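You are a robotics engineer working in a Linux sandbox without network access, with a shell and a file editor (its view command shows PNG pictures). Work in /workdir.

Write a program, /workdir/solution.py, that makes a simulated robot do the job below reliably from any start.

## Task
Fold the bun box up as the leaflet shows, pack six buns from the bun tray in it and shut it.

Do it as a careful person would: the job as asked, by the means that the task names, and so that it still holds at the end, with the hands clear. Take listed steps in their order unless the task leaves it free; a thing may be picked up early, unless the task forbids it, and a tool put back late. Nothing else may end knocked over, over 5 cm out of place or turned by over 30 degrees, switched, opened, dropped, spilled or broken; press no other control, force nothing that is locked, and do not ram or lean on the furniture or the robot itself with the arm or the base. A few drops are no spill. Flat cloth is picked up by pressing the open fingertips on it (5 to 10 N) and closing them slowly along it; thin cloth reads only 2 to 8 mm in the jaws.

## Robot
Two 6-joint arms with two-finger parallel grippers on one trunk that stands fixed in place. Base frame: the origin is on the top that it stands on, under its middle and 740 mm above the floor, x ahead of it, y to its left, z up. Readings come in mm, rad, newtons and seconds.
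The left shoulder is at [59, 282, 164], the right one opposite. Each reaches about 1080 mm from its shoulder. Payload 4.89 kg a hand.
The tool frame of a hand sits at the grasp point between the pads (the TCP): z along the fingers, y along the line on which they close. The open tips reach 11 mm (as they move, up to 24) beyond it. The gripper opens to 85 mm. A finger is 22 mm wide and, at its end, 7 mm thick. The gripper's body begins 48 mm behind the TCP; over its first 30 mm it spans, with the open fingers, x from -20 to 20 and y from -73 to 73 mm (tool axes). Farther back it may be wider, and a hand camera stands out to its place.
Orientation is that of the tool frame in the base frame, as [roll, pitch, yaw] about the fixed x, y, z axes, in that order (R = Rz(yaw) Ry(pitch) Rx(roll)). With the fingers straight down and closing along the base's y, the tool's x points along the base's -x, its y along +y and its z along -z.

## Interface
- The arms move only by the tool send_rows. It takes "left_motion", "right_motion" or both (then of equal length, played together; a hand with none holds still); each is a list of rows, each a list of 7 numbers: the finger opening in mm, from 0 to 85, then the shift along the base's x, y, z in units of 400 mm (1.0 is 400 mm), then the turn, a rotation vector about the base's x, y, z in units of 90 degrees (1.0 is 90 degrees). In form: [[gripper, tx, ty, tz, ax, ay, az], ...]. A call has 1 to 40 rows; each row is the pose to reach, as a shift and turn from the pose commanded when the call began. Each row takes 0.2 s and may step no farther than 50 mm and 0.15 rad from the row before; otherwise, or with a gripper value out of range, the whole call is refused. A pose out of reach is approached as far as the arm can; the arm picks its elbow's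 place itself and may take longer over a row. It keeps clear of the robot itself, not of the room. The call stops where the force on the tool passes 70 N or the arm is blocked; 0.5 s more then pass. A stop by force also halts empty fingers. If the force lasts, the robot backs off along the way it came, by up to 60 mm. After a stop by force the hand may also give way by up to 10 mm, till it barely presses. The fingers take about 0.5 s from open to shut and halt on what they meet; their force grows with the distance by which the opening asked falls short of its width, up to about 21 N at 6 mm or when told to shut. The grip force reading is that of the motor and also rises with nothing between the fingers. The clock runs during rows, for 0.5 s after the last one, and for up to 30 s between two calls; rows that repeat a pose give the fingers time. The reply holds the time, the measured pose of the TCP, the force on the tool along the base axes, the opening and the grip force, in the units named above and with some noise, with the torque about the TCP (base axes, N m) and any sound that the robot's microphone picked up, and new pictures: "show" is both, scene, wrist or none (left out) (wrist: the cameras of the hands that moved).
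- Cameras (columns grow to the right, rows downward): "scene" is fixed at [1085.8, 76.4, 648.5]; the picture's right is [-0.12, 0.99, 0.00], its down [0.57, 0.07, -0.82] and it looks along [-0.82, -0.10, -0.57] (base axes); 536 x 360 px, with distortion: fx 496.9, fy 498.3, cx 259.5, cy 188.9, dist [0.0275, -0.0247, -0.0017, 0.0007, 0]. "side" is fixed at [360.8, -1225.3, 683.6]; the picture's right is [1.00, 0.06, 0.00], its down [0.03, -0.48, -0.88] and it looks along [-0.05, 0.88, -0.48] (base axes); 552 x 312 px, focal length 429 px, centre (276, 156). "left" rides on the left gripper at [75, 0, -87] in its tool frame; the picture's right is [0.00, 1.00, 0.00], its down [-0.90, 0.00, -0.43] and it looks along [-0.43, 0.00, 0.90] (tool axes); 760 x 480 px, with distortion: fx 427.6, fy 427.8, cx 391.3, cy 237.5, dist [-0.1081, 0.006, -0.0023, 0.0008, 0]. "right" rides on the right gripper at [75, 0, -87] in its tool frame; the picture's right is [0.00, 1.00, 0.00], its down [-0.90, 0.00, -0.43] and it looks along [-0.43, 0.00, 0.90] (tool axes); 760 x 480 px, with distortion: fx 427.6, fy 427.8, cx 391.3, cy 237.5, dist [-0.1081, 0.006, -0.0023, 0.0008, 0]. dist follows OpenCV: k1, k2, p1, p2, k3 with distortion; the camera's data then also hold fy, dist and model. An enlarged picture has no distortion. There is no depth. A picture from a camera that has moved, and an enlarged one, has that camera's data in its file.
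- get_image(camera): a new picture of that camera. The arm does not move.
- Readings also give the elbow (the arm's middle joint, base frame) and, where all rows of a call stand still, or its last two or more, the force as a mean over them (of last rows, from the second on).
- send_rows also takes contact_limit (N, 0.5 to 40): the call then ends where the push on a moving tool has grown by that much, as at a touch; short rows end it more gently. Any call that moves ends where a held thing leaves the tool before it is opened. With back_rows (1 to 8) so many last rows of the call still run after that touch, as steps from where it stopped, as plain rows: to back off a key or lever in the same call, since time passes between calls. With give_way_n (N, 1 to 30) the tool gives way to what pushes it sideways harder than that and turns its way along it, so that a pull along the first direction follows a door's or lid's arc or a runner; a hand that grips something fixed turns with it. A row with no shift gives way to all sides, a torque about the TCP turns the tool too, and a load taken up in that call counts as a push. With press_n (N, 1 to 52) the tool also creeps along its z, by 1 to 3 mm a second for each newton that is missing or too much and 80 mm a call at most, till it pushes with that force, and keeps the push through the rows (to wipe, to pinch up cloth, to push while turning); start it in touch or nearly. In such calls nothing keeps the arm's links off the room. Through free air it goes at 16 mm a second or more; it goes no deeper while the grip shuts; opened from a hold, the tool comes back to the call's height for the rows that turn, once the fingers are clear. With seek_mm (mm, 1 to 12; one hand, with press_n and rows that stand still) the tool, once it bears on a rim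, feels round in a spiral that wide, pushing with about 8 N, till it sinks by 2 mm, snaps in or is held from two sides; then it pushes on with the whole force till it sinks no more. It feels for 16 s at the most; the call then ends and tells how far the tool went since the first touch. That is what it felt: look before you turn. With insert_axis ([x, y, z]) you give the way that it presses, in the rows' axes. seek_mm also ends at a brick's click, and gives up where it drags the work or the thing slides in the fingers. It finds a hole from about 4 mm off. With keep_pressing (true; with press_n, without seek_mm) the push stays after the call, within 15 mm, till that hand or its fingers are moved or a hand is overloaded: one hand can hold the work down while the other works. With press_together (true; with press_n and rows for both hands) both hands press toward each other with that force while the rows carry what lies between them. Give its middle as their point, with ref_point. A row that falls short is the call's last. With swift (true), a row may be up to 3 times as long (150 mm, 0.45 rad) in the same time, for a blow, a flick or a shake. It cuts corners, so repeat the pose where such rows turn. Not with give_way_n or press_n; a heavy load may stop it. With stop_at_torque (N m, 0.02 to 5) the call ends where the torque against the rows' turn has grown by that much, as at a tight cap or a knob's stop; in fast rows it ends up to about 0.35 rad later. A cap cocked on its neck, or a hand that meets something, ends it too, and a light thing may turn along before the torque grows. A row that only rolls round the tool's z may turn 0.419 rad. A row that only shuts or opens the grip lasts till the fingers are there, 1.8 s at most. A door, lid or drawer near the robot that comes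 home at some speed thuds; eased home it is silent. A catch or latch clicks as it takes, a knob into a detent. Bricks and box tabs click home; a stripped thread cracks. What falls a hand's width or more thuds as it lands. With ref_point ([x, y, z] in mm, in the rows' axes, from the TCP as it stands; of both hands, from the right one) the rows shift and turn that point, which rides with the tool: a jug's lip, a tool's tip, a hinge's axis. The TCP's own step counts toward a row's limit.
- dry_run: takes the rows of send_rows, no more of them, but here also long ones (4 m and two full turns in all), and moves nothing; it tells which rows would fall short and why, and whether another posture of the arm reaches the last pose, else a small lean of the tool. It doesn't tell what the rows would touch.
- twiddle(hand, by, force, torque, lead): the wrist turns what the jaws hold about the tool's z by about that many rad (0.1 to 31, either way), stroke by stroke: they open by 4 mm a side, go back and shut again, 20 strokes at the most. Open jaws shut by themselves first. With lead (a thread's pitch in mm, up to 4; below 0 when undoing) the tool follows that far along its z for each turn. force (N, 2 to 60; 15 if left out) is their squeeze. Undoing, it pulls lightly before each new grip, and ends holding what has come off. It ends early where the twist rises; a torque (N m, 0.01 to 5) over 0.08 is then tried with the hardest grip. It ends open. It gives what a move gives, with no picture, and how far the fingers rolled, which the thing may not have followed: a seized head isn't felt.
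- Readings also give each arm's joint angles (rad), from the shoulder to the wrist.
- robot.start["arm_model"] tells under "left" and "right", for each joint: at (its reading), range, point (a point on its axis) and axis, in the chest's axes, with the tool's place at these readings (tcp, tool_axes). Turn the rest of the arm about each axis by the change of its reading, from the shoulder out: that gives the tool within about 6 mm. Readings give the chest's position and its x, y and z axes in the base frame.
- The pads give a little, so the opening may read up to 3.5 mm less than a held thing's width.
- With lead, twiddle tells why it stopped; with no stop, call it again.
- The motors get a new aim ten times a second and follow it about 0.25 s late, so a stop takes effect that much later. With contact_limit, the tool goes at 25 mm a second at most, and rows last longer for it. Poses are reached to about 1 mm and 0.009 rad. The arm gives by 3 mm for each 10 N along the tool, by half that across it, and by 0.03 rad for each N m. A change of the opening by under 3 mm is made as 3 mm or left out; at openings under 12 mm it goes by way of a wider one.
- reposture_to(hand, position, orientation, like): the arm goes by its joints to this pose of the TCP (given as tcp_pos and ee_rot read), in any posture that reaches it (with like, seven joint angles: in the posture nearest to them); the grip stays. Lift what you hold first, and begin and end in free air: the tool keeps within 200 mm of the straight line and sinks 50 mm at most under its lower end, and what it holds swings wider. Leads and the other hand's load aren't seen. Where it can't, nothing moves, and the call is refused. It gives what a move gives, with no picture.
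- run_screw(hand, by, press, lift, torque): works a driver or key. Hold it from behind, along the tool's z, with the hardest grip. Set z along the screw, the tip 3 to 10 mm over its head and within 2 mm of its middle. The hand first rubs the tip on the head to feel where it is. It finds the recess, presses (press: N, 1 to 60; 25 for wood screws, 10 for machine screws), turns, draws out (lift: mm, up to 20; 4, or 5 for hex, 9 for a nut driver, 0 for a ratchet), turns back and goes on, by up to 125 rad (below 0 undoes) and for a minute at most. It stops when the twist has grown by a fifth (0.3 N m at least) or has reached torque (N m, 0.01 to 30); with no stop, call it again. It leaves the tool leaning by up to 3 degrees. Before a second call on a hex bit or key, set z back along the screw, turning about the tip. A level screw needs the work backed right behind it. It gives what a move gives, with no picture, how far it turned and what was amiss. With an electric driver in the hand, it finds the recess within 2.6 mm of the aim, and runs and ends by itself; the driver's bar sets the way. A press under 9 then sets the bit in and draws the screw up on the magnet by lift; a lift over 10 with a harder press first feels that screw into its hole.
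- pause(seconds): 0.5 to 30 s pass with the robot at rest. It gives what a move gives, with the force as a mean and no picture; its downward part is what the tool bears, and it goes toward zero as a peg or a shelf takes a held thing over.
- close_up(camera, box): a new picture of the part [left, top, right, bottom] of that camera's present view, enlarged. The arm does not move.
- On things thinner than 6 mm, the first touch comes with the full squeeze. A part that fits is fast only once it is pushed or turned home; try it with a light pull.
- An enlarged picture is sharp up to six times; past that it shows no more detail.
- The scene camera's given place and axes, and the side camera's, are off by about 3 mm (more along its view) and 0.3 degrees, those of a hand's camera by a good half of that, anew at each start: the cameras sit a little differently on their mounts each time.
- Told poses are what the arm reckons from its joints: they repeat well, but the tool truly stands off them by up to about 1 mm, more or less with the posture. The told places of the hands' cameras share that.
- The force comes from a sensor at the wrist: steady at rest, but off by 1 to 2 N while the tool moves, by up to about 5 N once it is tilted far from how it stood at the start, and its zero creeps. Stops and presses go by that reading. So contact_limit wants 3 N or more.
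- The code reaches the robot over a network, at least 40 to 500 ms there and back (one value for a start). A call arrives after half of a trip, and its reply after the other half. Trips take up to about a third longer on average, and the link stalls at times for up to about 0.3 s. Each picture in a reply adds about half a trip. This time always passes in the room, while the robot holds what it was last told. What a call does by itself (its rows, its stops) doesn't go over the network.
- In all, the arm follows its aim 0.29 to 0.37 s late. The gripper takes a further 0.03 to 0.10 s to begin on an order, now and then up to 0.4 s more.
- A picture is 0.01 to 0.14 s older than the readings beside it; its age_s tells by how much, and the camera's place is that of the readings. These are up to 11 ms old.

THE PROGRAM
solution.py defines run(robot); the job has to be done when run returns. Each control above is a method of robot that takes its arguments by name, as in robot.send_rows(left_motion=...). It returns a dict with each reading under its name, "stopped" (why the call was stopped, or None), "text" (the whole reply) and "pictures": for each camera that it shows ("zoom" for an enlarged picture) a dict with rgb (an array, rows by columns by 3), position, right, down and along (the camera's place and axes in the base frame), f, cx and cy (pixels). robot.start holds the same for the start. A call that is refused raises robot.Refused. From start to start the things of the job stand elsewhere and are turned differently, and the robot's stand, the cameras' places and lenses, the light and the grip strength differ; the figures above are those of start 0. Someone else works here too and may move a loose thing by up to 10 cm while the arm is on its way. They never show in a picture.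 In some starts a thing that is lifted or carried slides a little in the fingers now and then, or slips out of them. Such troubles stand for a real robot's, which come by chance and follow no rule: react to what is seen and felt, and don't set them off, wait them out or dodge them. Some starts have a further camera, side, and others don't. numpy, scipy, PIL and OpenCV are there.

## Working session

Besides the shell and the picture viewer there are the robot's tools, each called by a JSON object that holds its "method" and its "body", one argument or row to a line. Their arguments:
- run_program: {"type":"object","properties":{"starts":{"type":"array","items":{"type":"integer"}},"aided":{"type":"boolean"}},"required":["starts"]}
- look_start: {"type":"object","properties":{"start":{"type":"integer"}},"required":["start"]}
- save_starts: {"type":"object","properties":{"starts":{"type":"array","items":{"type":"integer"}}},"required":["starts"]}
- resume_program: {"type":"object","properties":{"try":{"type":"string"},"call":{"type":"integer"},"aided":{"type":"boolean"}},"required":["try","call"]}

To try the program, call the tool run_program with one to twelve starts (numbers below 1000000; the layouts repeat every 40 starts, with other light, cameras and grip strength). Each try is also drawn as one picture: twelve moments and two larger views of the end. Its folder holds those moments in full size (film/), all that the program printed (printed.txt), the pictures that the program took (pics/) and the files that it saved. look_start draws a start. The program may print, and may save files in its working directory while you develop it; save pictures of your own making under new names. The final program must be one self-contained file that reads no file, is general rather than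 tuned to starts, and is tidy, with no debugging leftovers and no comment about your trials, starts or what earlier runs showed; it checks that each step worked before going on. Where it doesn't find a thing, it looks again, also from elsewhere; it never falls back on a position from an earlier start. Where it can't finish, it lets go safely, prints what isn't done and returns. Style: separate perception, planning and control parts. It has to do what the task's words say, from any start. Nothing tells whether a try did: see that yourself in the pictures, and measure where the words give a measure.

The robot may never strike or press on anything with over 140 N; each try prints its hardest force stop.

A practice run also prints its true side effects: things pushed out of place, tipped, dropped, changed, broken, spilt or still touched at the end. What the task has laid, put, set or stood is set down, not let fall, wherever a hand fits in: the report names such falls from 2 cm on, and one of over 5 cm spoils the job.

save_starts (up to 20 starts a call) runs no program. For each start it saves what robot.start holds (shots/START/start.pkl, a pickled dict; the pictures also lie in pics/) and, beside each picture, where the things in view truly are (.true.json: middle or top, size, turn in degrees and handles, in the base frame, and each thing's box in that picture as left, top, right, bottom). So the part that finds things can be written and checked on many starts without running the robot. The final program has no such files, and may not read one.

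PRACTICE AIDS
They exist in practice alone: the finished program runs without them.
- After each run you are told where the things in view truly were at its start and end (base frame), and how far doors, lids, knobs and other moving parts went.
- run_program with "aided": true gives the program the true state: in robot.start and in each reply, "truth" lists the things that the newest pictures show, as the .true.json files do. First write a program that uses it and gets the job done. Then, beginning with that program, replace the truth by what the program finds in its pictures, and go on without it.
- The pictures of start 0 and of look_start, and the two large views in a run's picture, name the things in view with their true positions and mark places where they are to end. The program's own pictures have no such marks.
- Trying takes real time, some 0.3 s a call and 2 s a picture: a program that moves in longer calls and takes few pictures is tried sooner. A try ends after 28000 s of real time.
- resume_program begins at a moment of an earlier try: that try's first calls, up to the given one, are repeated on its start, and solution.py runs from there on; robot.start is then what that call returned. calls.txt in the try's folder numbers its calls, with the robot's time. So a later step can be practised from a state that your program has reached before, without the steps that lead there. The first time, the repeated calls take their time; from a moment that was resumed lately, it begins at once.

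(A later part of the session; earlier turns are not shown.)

```bash
cd /workdir && cat src/30_view.py src/32_room.py
```

```text
# ---------------------------------------------------------------- perception

CARD_TINT = vec(0.17, 0.26)  # log(red / green) and log(green / blue) of the card; a bun has twice that


class View:
    """A picture without distortion. `brown` is 0 on grey things, 1 on card and about 2 on a bun."""

    def __init__(self, picture, blockers, error):
        self.origin = vec(*picture['position'])
        self.axes = np.column_stack([picture[key] for key in ('right', 'down', 'along')])
        self.focal = vec(picture['f'], picture.get('fy', picture['f']))
        self.centre = vec(picture['cx'], picture['cy'])
        self.blockers, self.error = blockers, error
        rgb = np.float32(picture['rgb'])
        if picture.get('dist') is not None:
            K = np.diag([*self.focal, 1])
            K[:2, 2] = self.centre
            rgb = cv2.undistort(rgb, K, vec(*picture['dist']))
        self.size = vec(*rgb.shape[1::-1])
        logs = np.log(cv2.GaussianBlur(rgb, (0, 0), 0.7) + 6)
        self.light = logs.mean(2)
        tint = logs[..., :2] - logs[..., 1:]
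        lit = tint[self.light > np.log(70)]
        low, high = np.percentile(lit.sum(1), (10, 35))
        tint -= np.median(lit[(lit.sum(1) >= low) & (lit.sum(1) <= high)], 0)
        self.brown = np.float32(np.minimum(tint.sum(2) / CARD_TINT.sum(),
                                           tint[..., 0] / CARD_TINT[0] + 0.4))

    def project(self, points, mount=None):
        """Pixels of points; mount shifts and turns the camera in its own axes."""
        p = (points - self.origin) @ self.axes
        if mount is not None:
            p = p - mount[:3] - np.cross(np.radians(mount[3:]), p - mount[:3])
        return p[..., :2] / np.maximum(p[..., 2:], 10) * self.focal + self.centre

    def frames(self, pixels):
        return ((pixels > 3) & (pixels < self.size - 4)).all(-1)

    def sees(self, points):
        """Which points are in the picture and not hidden by the robot."""
        seen = self.frames(self.project(points)) & ((points - self.origin) @ self.axes[:, 2] > 30)
        ends = points[seen][:, None]
        rays = Capsules(ends * 0 + self.origin, ends, vec(0))
        seen[seen] = clearance(rays, self.blockers) > 4
        return seen

    def uncovered(self):
        """An image that is 1 where the robot is not in the picture."""
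        pixels = np.stack(np.meshgrid(*(np.arange(4, size, 8) for size in self.size)), -1)
        ends = self.origin + 2000 * np.dstack([(pixels - self.centre) / self.focal,
                                               np.ones(pixels.shape[:2])]) @ self.axes.T
        rays = Capsules(0 * ends[..., None, :] + self.origin, ends[..., None, :], vec(0))
        return cv2.resize(np.uint8(clearance(rays, self.blockers) > 4), self.brown.shape[::-1])

    def from_above(self, image, height, step):
        """An image as it lies on a level plane, and where it shows that plane."""
        seen = np.uint8(self.sees(table_grid(height, 10)))
        pixels = self.project(table_grid(height, step))
        seen = cv2.resize(cv2.erode(seen, None), pixels.shape[1::-1]) > 0
        return sample(image, pixels), seen & self.frames(pixels)


TABLE_LOW, TABLE_HIGH = vec(-500, -800), vec(900, 800)


def table_grid(height, step):
    """Points over the robot's surroundings, indexed by x and y."""
    x, y = np.meshgrid(*(np.arange(low + step / 2, high, step)
                         for low, high in zip(TABLE_LOW, TABLE_HIGH)), indexing='ij')
    return np.stack([x, y, 0 * x + height], -1)


def sample(image, pixels):
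    pixels = np.float32(np.clip(pixels, -9, 9999))
    return cv2.remap(image, pixels[..., 0], pixels[..., 1], cv2.INTER_LINEAR,
                     borderMode=cv2.BORDER_REPLICATE)


def box_solids(spot, folds):
    """The corners of each panel."""
    return [to_world(spot, np.vstack([on_panel(frame, PANELS[name].outline, level)
                                      for level in (0, CARD)]))
            for name, frame in panel_frames(folds).items()]


def filled(shape, clouds):
    mask = np.zeros(shape, np.uint8)
    for cloud in clouds:
        hull = cv2.convexHull(np.int32(np.clip(cloud, -5000, 5000) * 8))
        cv2.fillConvexPoly(mask, hull, 1, shift=3)
    return mask


def search_box(views, folds, near=(200, 0)):
    """The spot at which the box's shape covers the card in the views best."""
    step, half = 5, 90
    maps = []
    for view in views:
        brown, seen = view.from_above(view.brown, CARD, step)
        maps.append(np.float32(np.clip(1 - 2.5 * abs(brown - 1), -1, 1) * seen))
    best = (-np.inf, None)
    for yaw in range(0, 360, 5):
        solids, score = box_solids((*near, yaw), folds), 0
        for view, card in zip(views, maps):
            eye = view.origin
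            shadows = [eye + (s - eye) * (eye[2] - CARD) / np.maximum(eye[2] - s[:, 2:], 40)
                       for s in solids]
            inside = filled((2 * half + 1,) * 2, [(s[:, 1::-1] - near[::-1]) / step + half
                                                  for s in shadows])
            pattern = 2 * np.float32(inside) - cv2.dilate(inside, np.ones((11, 11)))
            score = score + cv2.filter2D(card, -1, pattern, borderType=cv2.BORDER_CONSTANT)
        at = np.unravel_index(score.argmax(), score.shape)
        best = max(best, (score[at], (*(TABLE_LOW + (vec(*at) + 0.5) * step), yaw)))
    return vec(*best[1])


OUTLINES = {name: along_outline(panel.outline, 6) for name, panel in PANELS.items()}


def outline_points(spot, folds):
    """Points along the panels' edges: on the underside, on the top, and a little farther along."""
    parts = []
    for name, frame in panel_frames(folds).items():
        points, ways = OUTLINES[name]
        parts.append([on_panel(frame, points, 0), on_panel(frame, points, CARD),
                      on_panel(frame, points + ways, 0)])
    return to_world(spot, np.concatenate(parts, 1))


def silhouette(view, spot, folds, mount):
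    """The edge points that stand against the background: level, index, pixel and outward normal."""
    points = outline_points(spot, folds)
    under, top, farther = pixels = view.project(points, mount)
    mask = filled(view.brown.shape, [view.project(s, mount) for s in box_solids(spot, folds)])
    index = np.tile(np.flatnonzero(view.sees(points[1])), 2)
    normal = unit(farther - under)[index, ::-1] * vec(1, -1)
    normal[len(index) // 2:] *= -1
    level = np.int_(dot((top - under)[index], normal) > 0)
    at = pixels[level, index]
    if not len(at):
        return level, index, at, normal
    beside = at[:, None] + normal[:, None] * vec(2.5, 5, 8)[:, None]
    keep = (sample(mask, beside) == 0).all(1) & view.frames(beside).all(1)
    return level[keep], index[keep], at[keep], normal[keep]


def edge_offsets(view, at, normal, reach):
    """How far out along each normal the card ends, and whether it does so within reach."""
    steps = np.arange(-reach - 3, reach + 4.)
    line = at[:, None] + normal[:, None] * steps[:, None]
    brown = np.clip(sample(view.brown, line), 0, 1.2)
    inner, outer = (brown[:, :-6] + brown[:, 1:-5]) / 2, (brown[:, 5:-1] + brown[:, 6:]) / 2
    drop = (inner - outer) * (inner > 0.7) * (outer < 0.6) * view.frames(line[:, 3:-3])
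    slope = brown[:, 2:-4] - brown[:, 4:-2]
    best = (drop * (1 + slope) * (1 - 0.3 * abs(steps[3:-3]) / reach)).argmax(1)
    rows = np.arange(len(at))
    window = brown[rows[:, None], best[:, None] + np.arange(1, 6)]
    share = (window - outer[rows, best, None]) / np.maximum(drop[rows, best, None], 0.1)
    return steps[best + 3] + share.sum(1) - 2.5, drop[rows, best] > 0.35


Fit = namedtuple('Fit', 'spot folds share error')


def fit_box(views, spot, folds, loose, reaches=(24, 16, 8, 4, 3)):
    """Fits the box's silhouette to the views. `loose` tells how far each free fold may be off."""
    names, size = list(loose), 3 + len(loose)
    start = np.concatenate([spot, [folds.get(name, 0) for name in names], np.zeros(6 * len(views))])
    spread = np.concatenate([(40, 40, 15), list(loose.values())]
                            + [np.repeat((view.error, view.error / 10), 3) for view in views])
    state = start.copy()

    def shape(values):
        return values[:3], {**folds, **dict(zip(names, values[3:]))}

    for reach in reaches:
        nudged = [outline_points(*shape(state[:size] + 0.1 * e)) for e in np.eye(size)]
        points = outline_points(*shape(state[:size]))
        slopes, misses, wanted = [np.zeros((0, len(state)))], [np.zeros(0)], 0
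        for i, view in enumerate(views):
            own = slice(size + 6 * i, size + 6 * i + 6)
            level, index, at, normal = silhouette(view, *shape(state[:size]), state[own])
            if not len(at):
                continue
            offset, found = edge_offsets(view, at, normal, reach)
            moved = [view.project(p[level, index], state[own]) for p in nudged]
            moved += [view.project(points[level, index], state[own] + 0.1 * e) for e in np.eye(6)]
            slope = np.zeros((len(at), len(state)))
            slope[:, np.r_[:size, own]] = dot(np.array(moved) - at, normal).T / 0.1
            slopes.append(slope[found])
            misses.append(offset[found])
            wanted += len(at)
        slope, miss = np.vstack(slopes), np.concatenate(misses)
        change = np.zeros(len(state))
        for scale in (reach, reach / 2, reach / 4, reach / 4):
            weight = 1 / (1 + ((miss - slope @ change) / scale) ** 2) ** 2 / reach ** 2
            doubt = np.linalg.inv(slope.T * weight @ slope + np.diag(spread ** -2.))
            change = doubt @ (slope.T * weight @ miss + (start - state) / spread ** 2)
        state += change
    share = np.sum(abs(miss - slope @ change) < 2) / (wanted + 10)
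    return Fit(*shape(state[:size]), share, np.sqrt(doubt[0, 0] + doubt[1, 1] + 4 * doubt[2, 2]))


def shows_rather(views, spot, folds, instead):
    """From -1 to 1: how much more the views show the box with these folds than with the others."""
    votes = [np.zeros(0)]
    for view in views:
        one, two = (filled(view.brown.shape, [view.project(s) for s in box_solids(spot, shape)])
                    for shape in (folds, instead))
        for shape, mask, sign in ((folds, one > two, 1), (instead, two > one, -1)):
            points = outline_points(spot, shape)[1]
            points = np.vstack([points, (points + np.roll(points, 5, 0)) / 2])
            points = points[view.sees(points)]
            if len(points):
                pixels = view.project(points)[:, None] + 4 * heading(np.arange(0, 360, 60))[:, :2]
                telling = (sample(cv2.erode(np.uint8(mask), None), pixels) > 0) & view.frames(pixels)
                votes.append(sign * np.sign(sample(view.brown, pixels)[telling] - 0.55) / view.error)
    votes = np.concatenate(votes)
    return votes.sum() / (abs(votes).sum() + 5)
def bun_map(views, step, least):
    """From above: 1 where the views show a bun's colour, -1 where they don't, 0 where none sees."""
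    total, count = 0, 0.1
    for view in views:
        brown, seen = view.from_above(view.brown, 19, step)
        brown = cv2.morphologyEx(brown, cv2.MORPH_CLOSE, np.ones((1 + 4 // step * 2,) * 2))
        total, count = total + np.clip(4 * (brown - least), -1, 1) * seen, count + seen
    return np.float32(total / count)


def bun_scores(buns, step, apart):
    """Up to 1 where a map shows a disc of a bun's size; `apart` is the share of the room round it."""
    span = np.arange(-40, 41, step)
    radius = np.hypot(*np.meshgrid(span, span))
    disc, ring = abs(radius - 18) < 7, abs(radius - BUN_RADIUS - 6) < 4
    return cv2.filter2D(buns, -1, (1 - apart) * disc / disc.sum() - apart * ring / ring.sum())


def search_tray(views):
    """The tray's spot, from the pattern of its buns, and how clearly each bun shows."""
    step, best = 4, (-np.inf,)
    scores = bun_scores(bun_map(views, step, 1.3), step, 0.4)
    for yaw in range(0, 180, 2):
        shifts = np.int_(np.round(to_world((0, 0, yaw), TRAY_PLACES)[:, :2] / step))
        each = np.array([np.roll(scores, -shift, (0, 1)) for shift in shifts])
        total = np.maximum(each, 0).sum(0)
        i, j = np.unravel_index(total.argmax(), total.shape)
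        best = max(best, (total[i, j], i, j, yaw, list(each[:, i, j])))
    return vec(*(TABLE_LOW + (vec(*best[1:3]) + 0.5) * step), best[3]), vec(*best[4])


def find_buns(views):
    """The places of the buns that close views show, the clearest first."""
    step, buns = 2, []
    left = bun_map(views, step, 1.55)
    while (scores := bun_scores(left, step, 0.2)).max() > 0.55:
        i, j = np.unravel_index(scores.argmax(), scores.shape)
        buns.append(vec(*(TABLE_LOW + (vec(i, j) + 0.5) * step), 0))
        cv2.circle(left, (int(j), int(i)), BUN_RADIUS // step, -1, -1)
    return buns


def shows_bun(view, place):
    """From -1 to 1: how much a close view shows a bun at a place."""
    points = place + 19 * UP + np.vstack([radius * heading(np.arange(0, 360, 15)) for radius in (12, 18)])
    return np.mean(np.sign(sample(view.brown, view.project(points)[None]) - 1.55) * view.sees(points))


# The leaflet's pictures as ellipses: the middle (across and up the board), half axes and slant.
LEAFLET_PICTURES = [(u, 223, 45, 21, 25) for u in (-151, -50, 51, 152)] + [
    (-150, 143, 41, 23, 20), (-53, 143, 45, 24, -25), (52, 143, 42, 25, 35), (152, 141, 32, 33, 0),
    (-148, 55, 44, 25, -10), (-28, 54, 54, 32, -10), (126, 51, 50, 38, 0)]


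def on_leaflet(points):
    u, v = np.transpose(points)
    return np.stack([u, v * sin(LEAFLET_LEAN), v * cos(LEAFLET_LEAN)], -1)


def spots_near(spot, across, along, turned):
    """A grid of spots round this one, over these ranges in its own frame."""
    grid = np.array(list(itertools.product(range(-across, across + 1, 20),
                                           range(-along, along + 1, 20), [0])))
    return np.vstack([to_world(spot, grid) + (spot[2] + yaw) * UP
                      for yaw in range(-turned, turned + 1, 5)])


def leaflet_marks(step):
    """Points on the leaflet, and their colour: from -1 on the paper to 1 on a picture."""
    grid = np.array(list(itertools.product(np.arange(-200, 201, step), np.arange(12, 280, step), [0])))
    radius = np.min([norm(to_local((u, v, slant), grid)[:, :2] / half)
                     for u, v, *half, slant in LEAFLET_PICTURES], 0)
    return on_leaflet(grid[:, :2]), np.clip(4 * (1 - radius), -1, 1)


def search_leaflet(views, spots):
    """The spot of the leaflet's foot, near one of these spots, and how well it matches (up to 1)."""
    images = [np.dstack([cv2.GaussianBlur(np.clip(view.brown, 0, 1.2), (0, 0), 1.5), view.uncovered()])
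              for view in views]

    def scores(spots, marks, colour):
        feet = spots * vec(1, 1, 0)
        points = marks @ yaw_matrix(spots[:, 2]).swapaxes(1, 2) + feet[:, None]
        total, weight = 0, 0.6
        for view, image in zip(views, images):
            pixels = view.project(points)
            brown, free = np.moveaxis(sample(image, pixels), -1, 0)
            facing = dot(unit(view.origin - feet), heading(spots[:, 2] - 90) + UP / 2) > 0.3
            seen = view.frames(pixels) * (free > 0.9) * facing[:, None]
            one, two = (seen * (values - (values * seen).sum(1, keepdims=True)
                                / (seen.sum(1, keepdims=True) + 1e-6)) for values in (brown, colour))
            total = total + seen.mean(1) * dot(one, two) / (norm(one) * norm(two) + 0.5)
            weight = weight + seen.mean(1)
        return total / weight

    for size, step in ((1, 28.5), (0.5, 20), (0.3, 12.5), (0.15, 12.5), (0, 10)):
        pattern = leaflet_marks(step)
        found = np.concatenate([scores(part, *pattern)
                                for part in np.array_split(spots, 1 + len(spots) // 1000)])
        best = spots[np.argsort(-found)[:int(1 + 30 * size)]]
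        spots = (best[:, None] + size * vec(10, 10, 2.5) * list(
            itertools.product((-1, 0, 1), repeat=3))).reshape(-1, 3)
    return best[0], found.max()


def search_table_edge(views, leaflet, on_table):
    """The table's front edge: the line that the views agree on at the table's height.

    Gives a spot on the edge with y toward the wall, and how clearly the edge shows.
    """
    step, best = 2, (-np.inf, None)
    maps = []
    for view in views:
        light, seen = view.from_above(view.light, 0, step)
        brown = view.from_above(view.brown, 0, step)[0]
        bare = cv2.erode(np.uint8(seen & (brown < 0.6)), np.ones((7, 7)))
        maps.append(np.dstack([light / 0.06, brown / 0.15, bare]).astype(np.float32))
    along = np.arange(-700, 700, 8)
    for yaw in leaflet[2] + np.arange(-32, 32, 0.5):
        inward = heading(yaw + 90)
        foot = leaflet[:2] @ inward[:2]
        offsets = np.arange(foot - 720, min(foot - 480, np.min(on_table @ inward)), 2)
        if len(offsets) < 5:
            continue
        points = along[:, None] * heading(yaw) + offsets[:, None, None] * inward
        cells = ((points[..., :2] - TABLE_LOW) / step - 0.5)[..., ::-1]
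        total = 0
        for view, image in zip(views, maps):
            strip = sample(image, cells)
            bare = strip[1:-1, :, 2] * np.all(cells[1:-1] > 0, -1)
            contrast = norm(cv2.blur((strip[2:] - strip[:-2])[..., :2], (9, 1)))
            votes = ((np.minimum(contrast, 1) - 0.4) * bare).sum(1)
            total = total + cv2.dilate(votes, np.ones(1 + 2 * int(view.error))).ravel()
        best = max(best, (total.max(), (*(offsets[1 + total.argmax()] * inward[:2]), yaw)))
    return vec(*best[1]), best[0]
```

```bash
cd /workdir && cat src/20_arm.py src/40_room.py
```

```text
# ---------------------------------------------------------------- model: the arms

Pose = namedtuple('Pose', 'p R gap')
Capsules = namedtuple('Capsules', 'a b r')

SIDE = {'left': 1, 'right': -1}
SHOULDER = {hand: vec(60, 420 * side, 164) for hand, side in SIDE.items()}
UPPER_ARM, FOREARM, WRIST_OFFSET, WRIST_LINK, WRIST_TO_TCP = 425, 392.2, 133.3, 100, 242
CAMERA_TILT = 25.5

# The capsules of an arm: shoulder, upper arm, elbow, forearm, two wrist links, and from HAND on
# the hand's body, palm, camera, two knuckles and, from FINGERS on, two fingers.
ARM_RADII = vec(66, 52, 58, 42, 48, 41, 40, 22, 21, 11, 11, 11, 11)
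KEPT_FREE = vec(21, 24, 42, 12, 17, 0, 4, 0, 0, 0, 0, 0, 0)  # between the arms, beyond these radii
WRIST, HAND, FINGERS = 4, 6, 11


def capsules(*items):
    a, b, r = zip(*items)
    return Capsules(np.array(a, float), np.array(b, float), np.array(r, float))


def join(*groups):
    return Capsules(*(np.concatenate(field) for field in zip(*groups)))


def some(group, index):
    return Capsules(group.a[..., index, :], group.b[..., index, :], group.r[index])


MAST = capsules(((25, 0, 20), (-200, 0, 900), 22), ((0, 0, 0), (0, 0, 25), 50),
                ((15, 0, 70), (-90, 0, 70), 35))
PEDESTAL = {hand: capsules((at - 164 * UP, at, 76)) for hand, at in SHOULDER.items()}


def clearance(one, two, extra=0):
    """The least distance between two groups of capsules; both may come in batches."""
    a, u, b, v = (np.asarray(part, np.float32)
                  for part in (one.a, one.b - one.a, two.a, two.b - two.a))

    def pairs(p, q):
        return np.tensordot(p, q, (-1, -1)) if q.ndim == 2 else p @ q.swapaxes(-1, -2)

    uu, vv = dot(u, u)[..., None] + 1e-3, dot(v, v)[..., None, :] + 1e-3
    uv, uw = pairs(u, v), dot(u, a)[..., None] - pairs(u, b)
    vw = pairs(a, v) - dot(v, b)[..., None, :]
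    ww = dot(a, a)[..., None] + dot(b, b)[..., None, :] - 2 * pairs(a, b)
    s = np.clip((uv * vw - vv * uw) / (1.00001 * uu * vv - uv * uv), 0, 1)
    t = np.clip((uv * s + vw) / vv, 0, 1)
    s = np.clip((uv * t - uw) / uu, 0, 1)
    apart = np.sqrt(abs(ww + s * (s * uu + 2 * (uw - t * uv)) + t * (t * vv - 2 * vw)))
    return (apart - np.float32(one.r[:, None] + two.r + extra)).min((-1, -2))


def arm_clearance(one, two):
    """The clearance of two arms as their controller sees it; `two` may hold several poses."""
    palm = np.outer(np.arange(len(ARM_RADII)) <= HAND, np.eye(len(ARM_RADII))[HAND + 1]) * 16
    extra = KEPT_FREE[:, None] + KEPT_FREE + palm + palm.T
    return clearance(one, two, np.tile(extra, len(two.r) // len(ARM_RADII)))


def tip_reach(gap):
    """How far the fingertips stand out beyond the TCP at this opening."""
    return 24 + 57.15 * (np.sqrt(1 - (np.asarray(gap) / 114.3 - 0.0924) ** 2) - 0.9957)


def tool_axes(along, closing):
    z = unit(along)
    y = unit(closing - z * dot(closing, z))
    return np.column_stack([np.cross(y, z), y, z])


def tip_at(point, R, gap=0):
    return Pose(point - R[:, 2] * tip_reach(gap), R, gap)


def shifted(pose, by):
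    return pose._replace(p=pose.p + by)


def stack(poses):
    return Pose(*(np.array(field, float) for field in zip(*poses)))


def placed(spot, pose):
    """Poses given in the box frame, in the base frame; a batch of spots adds a first axis."""
    spot = np.asarray(spot, float)
    spot = spot.reshape(spot.shape[:-1] + (1,) * np.ndim(pose.gap) + (3,))
    M = yaw_matrix(spot[..., 2])
    p = dot(M, pose.p[..., None, :]) + spot * vec(1, 1, 0)
    return Pose(p, M @ pose.R, pose.gap + 0 * p[..., 0])


def hand_segments(pose):
    """The two ends of each capsule from HAND on."""
    p, (x, y, z) = pose.p, np.moveaxis(pose.R, -1, 0)
    gap = np.asarray(pose.gap, float)[..., None]
    wide = gap / 85
    ends = [(p - 255 * z, p - 135 * z), (p - 76 * z - 22 * y, p - 76 * z + 22 * y),
            (p + 82 * x - 98 * z, p + 45 * x - 116 * z)]
    ends += [(p + s * (52 + 13 * wide) * y - (62 + 22 * wide) * z,
              p + s * (22 + 44 * wide) * y - (26 + 12 * wide) * z) for s in (1, -1)]
    ends += [(p + s * (gap / 2 + 4) * y - (45 + 5 * wide) * z,
              p + s * (gap / 2 + 2) * y + (tip_reach(gap) - 10) * z) for s in (1, -1)]
    return ends


def as_capsules(ends, radii):
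    return Capsules(*(np.stack(np.broadcast_arrays(*field), -2) for field in zip(*ends)), radii)


def hand_capsules(pose):
    return as_capsules(hand_segments(pose), ARM_RADII[HAND:])


def wrist_axes(hand, p, z):
    """The wrist's centre from the shoulder, the arm's plane and the axis of the fifth joint."""
    side = SIDE[hand]
    wrist = p - WRIST_TO_TCP * z - SHOULDER[hand]
    out = np.maximum(norm(wrist[..., :2]), WRIST_OFFSET + 1)
    swing = np.degrees(np.arctan2(wrist[..., 1], wrist[..., 0])
                       + side * np.arcsin(WRIST_OFFSET / out))
    ahead = heading(swing)
    inward = side * np.cross(ahead, UP)
    return wrist, swing, ahead, inward, side * unit(np.cross(inward, z))


class Arm:
    """The joint angles and the capsules of an arm at a pose, or at a batch of poses."""

    def __init__(self, hand, pose):
        z, x = pose.R[..., 2], pose.R[..., 0]
        wrist, self.swing, ahead, inward, fifth = wrist_axes(hand, pose.p, z)
        span = wrist - WRIST_LINK * fifth
        far, high = dot(span, ahead), span[..., 2]
        self.bend = np.degrees(np.arccos(np.clip(
            (far ** 2 + high ** 2 - UPPER_ARM ** 2 - FOREARM ** 2) / (2 * UPPER_ARM * FOREARM),
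            -1, 1)))
        self.lean = np.degrees(np.arctan2(far, high) - np.arctan2(
            FOREARM * sin(self.bend), UPPER_ARM + FOREARM * cos(self.bend)))
        self.roll = np.degrees(np.arctan2(dot(np.cross(fifth, x), z), -dot(fifth, x)))
        base = SHOULDER[hand]
        elbow = base + UPPER_ARM * (ahead * sin(self.lean)[..., None]
                                    + UP * cos(self.lean)[..., None])
        centre = base + wrist
        first = centre - WRIST_LINK * fifth - WRIST_OFFSET * inward
        ends = [(base + 38 * inward, base + 150 * inward),
                (base + 138 * inward, elbow + 138 * inward),
                (elbow + 20 * inward, elbow + 145 * inward), (elbow, first),
                (first, first + 110 * inward), (centre - 122 * fifth, centre)]
        self.hand = hand
        self.body = as_capsules(ends + hand_segments(pose), ARM_RADII)

    def own_margin(self):
        """How far the arm is from its joints' ends and from its own pedestal and shoulder."""
        joints = np.minimum.reduce([2 * (168 - abs(self.roll)), 3 * (160 - self.bend),
                                    self.bend - 15, 160 - abs(self.swing)])
        return np.minimum.reduce([
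            joints,
            clearance(some(self.body, slice(WRIST, None)), PEDESTAL[self.hand]) - 16,
            clearance(some(self.body, slice(WRIST + 1, None)), some(self.body, slice(2))) - 20])


def rolled(hand, p, z, roll):
    """The tool's axes, given its z and the angle of the last joint."""
    fifth = wrist_axes(hand, p, z)[4]
    x = np.cross(z, fifth) * sin(roll)[..., None] - fifth * cos(roll)[..., None]
    return np.stack([x, np.cross(z, x), z], -1)


def stance_of(hand, pose):
    """A pose as numbers between which the arm moves well.

    They are the TCP's bearing and distance from the shoulder, its height, two tilts and the roll.
    """
    out = pose.p - SHOULDER[hand]
    bearing = np.degrees(np.arctan2(out[1], out[0]))
    tilts = (pose.R[:, 2] @ yaw_matrix(bearing))[:2]
    return vec(bearing, norm(out[:2]), pose.p[2], *tilts, Arm(hand, pose).roll)


def posed(hand, stances, gap):
    bearing, out, height, ahead, aside, roll = np.moveaxis(stances, -1, 0)
    p = SHOULDER[hand] * (1, 1, 0) + out[..., None] * heading(bearing) + height[..., None] * UP
    z = np.stack([ahead, aside, -np.sqrt(1 - ahead ** 2 - aside ** 2)], -1)
    z = dot(yaw_matrix(bearing), z[..., None, :])
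    return Pose(p, rolled(hand, p, z, roll), gap + 0 * roll)
# ---------------------------------------------------------------- planning: the room

TABLE_DEPTH = 890
ARMS_APART = 8
MAP_STEP = 3
PASSING_OUT, PASSING_HEIGHTS = (280, 310, 340, 420, 520, 620), (150, 210, 280, 350)


def grown(group, by):
    return group._replace(r=group.r + by)


def lying(spot, group):
    return Capsules(to_world(spot, group.a), to_world(spot, group.b), group.r)


def rectangle_distance(spot, points, middle, half):
    beyond = abs(to_local(spot, points)[..., :2] - middle) - half
    return norm(np.maximum(beyond, 0)) + np.minimum(beyond.max(-1), 0)


def box_capsules(folds):
    """The edges and diagonals of the panels that stand off the table, in the box frame."""
    items = [((0, 0, -50), (0, 0, -50), 0)]
    for name, frame in panel_frames(folds).items():
        corners = on_panel(frame, PANELS[name].outline)
        if corners[:, 2].max() > 8 and name != 'rim':
            items += [(corners[i - 1], corners[i], 2) for i in range(len(corners))]
            items += [(corners[i], corners[i + 2], 2) for i in range(2)]
    return capsules(*items)


def box_points(*shapes):
    """Points along the box's edges in each of these shapes, in the box frame."""
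    points = np.vstack([on_panel(frame, np.vstack([along_outline(PANELS[name].outline, 35)[0],
                                                   PANELS[name].outline]))
                        for folds in shapes for name, frame in panel_frames(folds).items()])
    return points[np.unique(np.round(points / (12, 12, 45) + (0, 0, 0.4)), axis=0,
                            return_index=True)[1]]


def bun_capsule(bun):
    return capsules((bun + 10 * UP, bun + 10 * UP, BUN_RADIUS + 3))


class Room:
    """What the arms and the box have to keep clear of. A margin below 0 is too close."""

    def __init__(self, edge, leaflet, tray, buns, home=None):
        """`home` is the leaflet's own place, which is kept free while it stands elsewhere."""
        self.edge, self.leaflet, self.tray, self.buns = edge, leaflet, tray, buns
        self.home = leaflet if home is None else home
        across = LEAFLET_HALF_WIDTH - 10
        self.board = lying(leaflet, capsules(*[(*on_leaflet([(-across, v), (across, v)]), 42)
                                               for v in np.linspace(20, LEAFLET_LENGTH - 15, 6)]))
        self.free = self.free_maps()
        self.caution = 0  # grows while the controller finds the arms too close
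        self.swings = dict.fromkeys(HANDS, (-180, 180))
        self.swings = {hand: self.swing_range(hand) for hand in HANDS}

    def having(self, **changes):
        return Room(**{'edge': self.edge, 'leaflet': self.leaflet, 'tray': self.tray,
                       'buns': self.buns, 'home': self.home, **changes})

    def swing_range(self, hand):
        """How far an arm can swing to each side before the room stops it."""
        stances = np.array([[[(SIDE[hand] * -10 + way * bearing, out, height, 0, 0, 0)
                              for bearing in range(0, 160, 2)]
                             for out, height in itertools.product(PASSING_OUT, PASSING_HEIGHTS)]
                            for way in (-1, 1)], float)
        arm = Arm(hand, posed(hand, stances, 0))
        passed = arm.swing[np.minimum.accumulate(self.arm_margin(arm), -1) > 0]
        return passed.min(initial=0), passed.max(initial=0)

    def inside(self, points):
        """How far points lie in from the table's front edge."""
        return to_local(self.edge, points)[..., 1]

    def things(self, but=None):
        """The tray, the buns and the leaflet, as what a hand may not touch; but for one of them."""
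        rim = vec(*(TRAY_HALF - 4), 6) * [(1, 1, 1), (1, -1, 1), (-1, -1, 1), (-1, 1, 1)]
        things = [lying(self.tray, capsules(*[(rim[i - 1], rim[i], 11) for i in range(4)]))]
        things += [bun_capsule(bun) for bun in self.buns if bun is not but]
        return join(*things, *[self.board] * (but is not self.board))

    def leaflet_margin(self, body):
        """How far the shoulder and the upper arm are from the leaflet and the room behind it."""
        up = body.b[..., 1, :] - body.a[..., 1, :]
        points = [body.a[..., 0, :], body.b[..., 0, :], body.a[..., 1, :] + up / 6,
                  body.a[..., 1, :] + up / 3]
        x, y, z = np.moveaxis(to_local(self.leaflet, points), -1, 0)
        outside = np.stack([z * sin(LEAFLET_LEAN) - y * cos(LEAFLET_LEAN),
                            abs(x) - LEAFLET_HALF_WIDTH,
                            y * sin(LEAFLET_LEAN) + z * cos(LEAFLET_LEAN) - LEAFLET_LENGTH], -1)
        return (norm(np.maximum(outside, 0)) + np.minimum(outside.max(-1), 0)).min(0) - 62

    def arm_margin(self, arm, things=None):
        body = arm.body
        depth = np.maximum(self.inside(body.a), self.inside(body.b)) + body.r
        height = (np.minimum(body.a[..., 2], body.b[..., 2]) - body.r)[..., WRIST:FINGERS]
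        fixed = join(grown(MAST, 10), grown(PEDESTAL[other(arm.hand)], 20))
        low, high = self.swings[arm.hand]
        return np.minimum.reduce([
            8 * np.minimum(arm.swing - low, high - arm.swing) + 10,
            arm.own_margin() - 6 - self.caution / 2, TABLE_DEPTH - 15 - depth.max(-1), height.min(-1),
            self.leaflet_margin(body), clearance(some(body, slice(2, None)), fixed),
            clearance(some(body, slice(2, HAND)), self.board),
            clearance(some(body, slice(HAND, None)), things or self.things())])

    def free_maps(self):
        """From above: the margin of card that lies flat, stands as a wall, or stands higher.

        Flat card slides under the robot's feet.
        """
        at = table_grid(0, MAP_STEP)
        flat = np.minimum.reduce([
            rectangle_distance(self.tray, at, 0, TRAY_HALF) - 8, TABLE_DEPTH - 20 - self.inside(at),
            *(rectangle_distance(spot, at, (0, 100), (LEAFLET_HALF_WIDTH, 100)) - 25
              for spot in (self.leaflet, self.home))])
        base = np.minimum(*(norm(at[..., :2] - shoulder[:2]) for shoulder in SHOULDER.values()))
        wall = np.minimum.reduce([flat, norm(at) - 60, norm(at + 60 * X) - 70, base - 88])
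        return np.stack([flat, wall, np.minimum(wall, base - 215)])

    def box_margin(self, spots, points):
        """The margin of the box's points at each of the spots."""
        at = (points[:, 0] + 1j * points[:, 1]) * np.exp(1j * np.radians(spots[:, 2:]))
        cells = [np.clip(np.int_((part + spots[:, i:i + 1] - TABLE_LOW[i]) / MAP_STEP),
                         0, self.free.shape[1 + i] - 1) for i, part in enumerate((at.real, at.imag))]
        return self.free[(np.digitize(points[:, 2], (5, 90)), *cells)].min(1)

    def support(self, spots, points):
        """How far the outermost of these points of the box frame lies inside the table's edge."""
        at = dot(yaw_matrix(spots[:, 2])[:, None], np.asarray(points, float)[..., None, :])
        return self.inside(at + (spots * (1, 1, 0))[:, None]).min(-1)
```

```bash
cd /workdir && cat src/42_ways.py
```

```text
# ---------------------------------------------------------------- planning: the ways of the hands
# Each class below is one way for a hand to do one step, in the box frame. Its `poses` mark out
# the room that the hand needs; the first of them hovers over the start.

HOVER = 175
STANDING = {'wall': 91, 'ear': 86, 'wing': 92, 'flap': 54}


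def hover(pose, height=HOVER):
    return pose._replace(p=vec(*pose.p[:2], max(height, pose.p[2])))


def leaning(toward, degrees):
    """The way that the fingers point when the hand leans toward a side."""
    return DOWN * cos(degrees) - toward * sin(degrees)


class Way:
    poses = None
    cost = 0
    holding = 28  # newtons with which the other hand has to press the box down
    alone = 0  # how many of the poses come before the other hand joins in
    bears = np.zeros((1, 3))  # points that need the table under them
    line = None  # a point on the line along which the hand pushes, and the line's normal
    touch = None  # where the fingertip comes down, and the card's edge beside it

    def beside(self, hold):
        """How far the push passes by the place at which the other hand holds."""
        return abs((hold.point - self.line[0]) @ self.line[1]) if self.line else 0


class Swing(Way):
    """A shut fingertip bears on the free edge of a flat panel and swings it round its crease."""

    def __init__(self, name, radius, peak, offset, closing, lean):
        self.out, self.radius, self.peak = PANELS[name].out, radius, peak
        along = np.cross(UP, self.out)
        self.crease = self.out * PANELS[name].hinge + offset + 1.3 * UP
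        self.R = tool_axes(leaning(along, lean), turn(UP, closing) @ along)
        deep, wide = (11, 7) if closing % 180 == 0 else (7, 11)
        self.corner = (self.R[:, 2] * tip_reach(0) - self.out * deep
                       + np.sign(lean) * wide * leaning(along, lean - 90))
        edge = self.crease + self.out * radius
        self.start = self.bearing(edge + 8 * self.out + 4 * UP)
        self.poses = stack([hover(self.start), self.start, self.at(60, radius),
                            self.at(peak, radius), hover(self.at(100, radius + 12))])
        self.cost = 3 * abs(lean) + 25 * (closing % 180 > 0)
        self.bears, self.line = self.crease[None], (self.crease, along)
        self.touch = (edge + (8 + deep) * self.out, edge)

    def bearing(self, point):
        """The pose with the fingertip's leading lower corner at a point."""
        return Pose(point - self.corner, self.R, 0)

    def at(self, angle, radius):
        return self.bearing(self.crease + radius * (self.out * cos(angle) + UP * sin(angle))
                            + 1.3 * (self.out * sin(angle) - UP * cos(angle)))


class FrontSwing(Swing):
    """The front wall is swung up and its top rolled over; the jaws then pinch the inner wall in."""

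    TUCK = ((-5, 38, -82), (-5, 38, -82), (5, 38, -82), (12, 39, -81), (20, 40, -79), (30, 42, -77),
            (38, 43, -76.5), (45, 44, -76.5), (52, 48, -76.5), (61, 54, -76.5), (61, 54, -76.5))
    holding = 40

    def __init__(self, offset, closing):
        super().__init__('front', 105.5, 90, offset, closing, 0)
        self.cost, self.x = 0, offset[0]
        self.poses = stack([hover(self.start), self.start, self.at(50, 105), self.at(90, 105),
                            self.rolled_over(80), self.jaws(-82, -29, 57), self.jaws(-77, -39, 5),
                            hover(self.jaws(-83, -58, 5))])

    def jaws(self, outer, inner, height, gap=None):
        """The pose with the pads at these two places along y."""
        wide = inner - outer
        return Pose(vec(self.x, (outer + inner) / 2, height + tip_reach(wide)), self.R,
                    wide if gap is None else gap)

    def raised(self, angle):
        return shifted(self.at(angle, 105.5 - angle / 45), 2.5 * Y)

    def rolled_over(self, angle, gap=0):
        radius = 52 - angle / 22.5
        inner = -78.5 + radius * sin(angle) - 1.5 * cos(angle)
        return self.jaws(inner - gap, inner, 52.5 + radius * cos(angle) + 1.5 * sin(angle))

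    def tucked(self, angle, radius, outer):
        """One finger outside the front wall, the other on the inner wall, which hangs at this angle."""
        return self.jaws(outer, -67 + radius * cos(angle) + 1.5 * sin(angle),
                         52.5 - radius * sin(angle) + 1.5 * cos(angle))


class BackSwing(Swing):
    """A fingertip that leans back bears on the flap, and swings the lid and the back wall up as one."""

    def __init__(self, offset, closing):
        super().__init__('back', 197, 109, offset, closing, 0)
        self.R, self.corner = turn(X, -22) @ self.R, turn(X, -22) @ self.corner
        self.start = self.at(3, 228)
        self.poses = stack([hover(self.start), self.start, self.at(3, 197), self.at(45, 195),
                            self.at(80, 194), self.at(109, 193), hover(self.at(52, 222), 260)])
        self.bears = np.array([self.crease, self.crease - 100 * Y])
        self.line = self.touch = None


class EarPush(Way):
    """The side of a shut fingertip turns an ear in, low down and past its place."""

    BEHIND, PEAK, CLEAR = -62, 144, 68

    def __init__(self, sx, sy, flip):
        self.crease, self.out, self.inward = vec(99 * sx, 71 * sy, 9), sy * Y, -sx * X
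        self.flip = flip
        self.poses = stack([hover(self.at(self.BEHIND))]
                           + [self.at(angle) for angle in (self.BEHIND, -20, 0, 20, 40, 60, 90, 144)]
                           + [hover(self.at(self.CLEAR))])

    def behind(self, angle):
        return self.out * sin(angle) - self.inward * cos(angle)

    def at(self, angle):
        normal = self.behind(angle)
        z = unit(DOWN - 0.1 * normal)
        R = tool_axes(z, np.cross(z, self.flip * self.behind(np.clip(angle, -20, 90))))
        beside = CARD / 2 + 11 * abs(normal @ R[:, 0]) + 7 * abs(normal @ R[:, 1])
        return tip_at(self.crease + 38 * self.behind(angle + 90) + beside * normal, R)


class LidPush(Way):
    """The open jaws straddle the lid: the rear finger lays it over, the front one tucks the flap."""

    DRAW_IN = ((-88, 82), (-78, 79), (-68, 77), (-56, 74), (-56, 74), (-57, 71), (-57, 71), (-60, 68),
               (-60, 68), (-63, 65), (-63, 65), (-63, 65))
    PRESS = ((-67, 60), (-80, 56), (-83, 51), (-83, 51))
    alone = 3

    def __init__(self, flip, folds):
        self.R = tool_axes(DOWN, flip * Y)
        self.wall, self.lid = folds['back'], folds['back'] + folds['lid']
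        self.start = shifted(self.laying(self.lid), 28 * Y)
        self.poses = stack([hover(self.start, 265), self.start, self.laying(125), self.laying(160),
                            self.before(-56 - Backstop.AHEAD, 74),
                            self.before(-83 - Backstop.AHEAD, 51), hover(self.before(-100, 51))])
        self.bears = np.array([(x, y, 0) for x in (-90, 90) for y in (-90, 65)])

    def laying(self, lid):
        """The back wall comes up first, while the lid goes over to this angle from the table."""
        return self.behind(np.interp(lid, (self.lid, min(self.lid + 60, 160)), (self.wall, 90)), lid,
                           np.interp(lid, (51, 93, 112, 140), (122, 125, 125, 120)))

    def behind(self, wall, lid, radius):
        """The rear finger on the lid's outside; both angles are from the table."""
        tip = (vec(0, 74, 1.5) + 50.5 * vec(0, cos(wall), sin(wall))
               + radius * vec(0, cos(lid), sin(lid)) + 1.5 * vec(0, sin(lid), -cos(lid)))
        return tip_at(tip - 42.5 * Y, self.R, 85)

    def before(self, y, z):
        """The front finger's inner tip at this place."""
        return tip_at(vec(0, y + 42.5, z), self.R, 85)


class Pack(Way):
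    """The jaws set the buns down, with the fingers in the gaps between them."""

    PLACES = np.array([(x, y, CARD) for y in (32, -23) for x in (-58, 58, 0)], float)

    def __init__(self, closing):
        self.R = tool_axes(DOWN, heading(closing))
        self.poses = stack([hover(around_bun(vec(0, -23, 0), self.R), 130)]
                           + [around_bun(place, self.R) for place in self.PLACES])
        self.bears = np.array([(x, y, 0) for x in (-70, 70) for y in (-45, 55)])


def around_bun(bun, R):
    return tip_at(vec(*bun[:2], 12), R, 52)


class Hold(Way):
    """The shut fingertips press a flat panel down on the table."""

    def __init__(self, point, toward, lean, closing):
        self.point = vec(*point, CARD)
        self.down = tip_at(self.point, tool_axes(leaning(heading(toward), lean),
                                                 heading(toward + closing)))
        self.above = shifted(self.down, (5 + 11 * sin(lean)) * UP)
        self.poses = stack([hover(self.down, 125), self.down])
        self.cost, self.bears = abs(lean - 15), self.point[None]


class Pinch(Way):
    """The jaws pinch a standing wall."""

    def __init__(self, point, across, lean, height):
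        R = tool_axes(leaning(np.cross(UP, across), lean), across)
        self.down = tip_at(vec(*point, height), R)._replace(gap=36)
        self.poses = stack([hover(self.down, 125), self.down])
        self.lean, self.cost = lean, 2 * abs(lean)


class Drag(Way):
    """The open fingertips press on the flat blank and take it along."""

    def __init__(self, y, closing):
        self.down = tip_at(vec(0, y, CARD), tool_axes(DOWN, heading(closing)), 60)
        self.poses = stack([hover(self.down, 125), self.down])
        self.lean, self.cost = 0, abs(y - 30) / 2


class LeafletGrip(Way):
    """The jaws pinch the leaflet's top edge; the poses are in the leaflet's frame.

    To keep off the wall the hand slants along the edge, and stands more upright than the board.
    """

    def __init__(self, across, slant, upright, flip):
        along, up = on_leaflet([(sin(slant), -cos(slant)), (0, 1)]) @ turn(X, upright).T
        tip = on_leaflet([(across, LEAFLET_LENGTH - 8 - 18 * cos(slant))])[0]
        self.down = tip_at(tip, tool_axes(along, flip * np.cross(X, up)))._replace(gap=66)
        self.poses = stack([shifted(self.down, 85 * UP), self.down])
        self.cost = 2 * upright + abs(slant) / 4 + abs(across) / 20


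class Backstop(Way):
    """The corner of a shut fingertip stands behind the back wall."""

    AHEAD = 16  # the box may slide under the push on its lid; it is pushed on to this far ahead

    def __init__(self, flip, back, lean):
        self.R = turn(X, -back) @ tool_axes(leaning(X, lean), flip * Y)
        self.wall = vec(0, 74 + 7 * cos(back), 41)
        self.poses = stack([hover(self.at(45), 150), self.at(45), self.at(-self.AHEAD)])
        self.cost = abs(lean) + back - 30

    def at(self, behind):
        return tip_at(self.wall + behind * Y, self.R)


class Step:
    """The ways to work and to hold for one step, and which of them go together."""

    def __init__(self, name, works, holds, before, after, between=()):
        self.name, self.works, self.after = name, works, {**before, **after}
        self.points = box_points(before, self.after, *({**before, **shape} for shape in between))
        walls = join(box_capsules(before), box_capsules(self.after))
        self.holds = [hold for hold in holds if not isinstance(hold, Hold)
                      or clearance(hand_capsules(hold.poses), walls).min() > 6]
        if self.holds:
            self.holding = stack([hold.poses for hold in self.holds])
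            self.pairs = [self.partners(work) for work in works]

    def partners(self, work):
        holding = hand_capsules(self.holding)
        apart = [clearance(holding, hand_capsules(Pose(*pose))).min(1) for pose in zip(*work.poses)]
        fits = np.min(apart[work.alone:], 0) > ARMS_APART
        return np.flatnonzero(fits & [work.beside(hold) <= 31 for hold in self.holds])

    def only(self, work, hold):
        step = copy.copy(self)
        step.works = [work]
        if hold:
            step.holds, step.holding, step.pairs = [hold], stack([hold.poses]), [[0]]
        return step


def holds_at(xs, ys):
    return [Hold(point, toward, lean, closing) for point in itertools.product(xs, ys)
            for toward in range(0, 360, 45) for lean in (12, 24, 36)
            for closing in range(0, 360, 90)]


def swings(name, radius, peak, offsets):
    return [Swing(name, radius, peak, offset, closing, lean) for offset in offsets
            for closing in (0, 180) for lean in (0, -18, 18)]


def pinches(walls, height):
    return [Pinch(point, flip * across, lean, height) for point, across in walls
            for flip in (1, -1) for lean in (0, -25, 25)]


def grips_of(folds):
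    """The ways to take the box along."""
    walls = [((99 * sx, 0), X) for side, sx in SIDES.items() if f'{side} wall' in folds]
    walls += [((0, -70.5), Y)] * ('inner' in folds)
    return pinches(walls, 36) or [Drag(y, closing) for y in (-20, 30, 80)
                                  for closing in range(0, 360, 90)]


def make_step(name, folds):
    """The step that folds this panel when the box has these folds."""
    words = name.split()
    sx, kind = SIDES.get(words[0]), words[-1]
    if kind == 'wall':
        ears = {f'{words[0]} {end} ear': -33 for end in ENDS}
        return Step(name, swings(name, 50.5, 160, [y * Y for y in (0, -35, 35)]),
                    holds_at((-55 * sx, -30 * sx), (-30, 0, 30)), folds,
                    {name: STANDING[kind], **ears}, [{name: 10}, {name: 50}])
    if kind == 'ear':
        return Step(name, [EarPush(sx, ENDS[words[1]], flip) for flip in (1, -1)],
                    holds_at((-50 * sx, 0, 50 * sx), (-40, 30, 100)), folds, {name: STANDING[kind]})
    if kind == 'front':
        return Step(name, [FrontSwing(x * X, closing) for x in (0, -15, 15) for closing in (90, 270)],
                    holds_at((-30, 0, 30), (25, 35)), folds,
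                    {'front': 90, 'rim': 85, 'inner': 95}, [{name: 5}, {name: 50}])
    if kind == 'wing':
        return Step(name, swings(name, 44, 155, [y * Y for y in (205, 220)]),
                    holds_at((-50 * sx, -25 * sx), (180, 200, 220)), folds,
                    {name: STANDING[kind]}, [{name: 10}])
    if kind == 'flap':
        return Step(name, swings(name, 42, 106, [x * X for x in (0, -35, 35)]),
                    holds_at((-30, 0, 30), (160, 175)), folds, {name: STANDING[kind]}, [{name: 10}])
    if kind == 'back':
        return Step(name, [BackSwing(x * X, closing) for x in (0, -30, 30) for closing in (0, 180)],
                    pinches([((x, -70.5), Y) for x in (0, -45, 45)], 28), folds,
                    {'back': 44, 'lid': 9}, [{name: 5}, {name: 25}])
    if kind == 'bun':
        return Step(name, [Pack(closing) for closing in range(45, 360, 90)], [], folds, {})
    return Step(name, [LidPush(flip, folds) for flip in (1, -1)],
                [Backstop(flip, back, lean) for flip in (1, -1) for back in (30, 42)
                 for lean in (0, -25, 25)], folds, {'back': 89, 'lid': 90, 'flap': 88})
```

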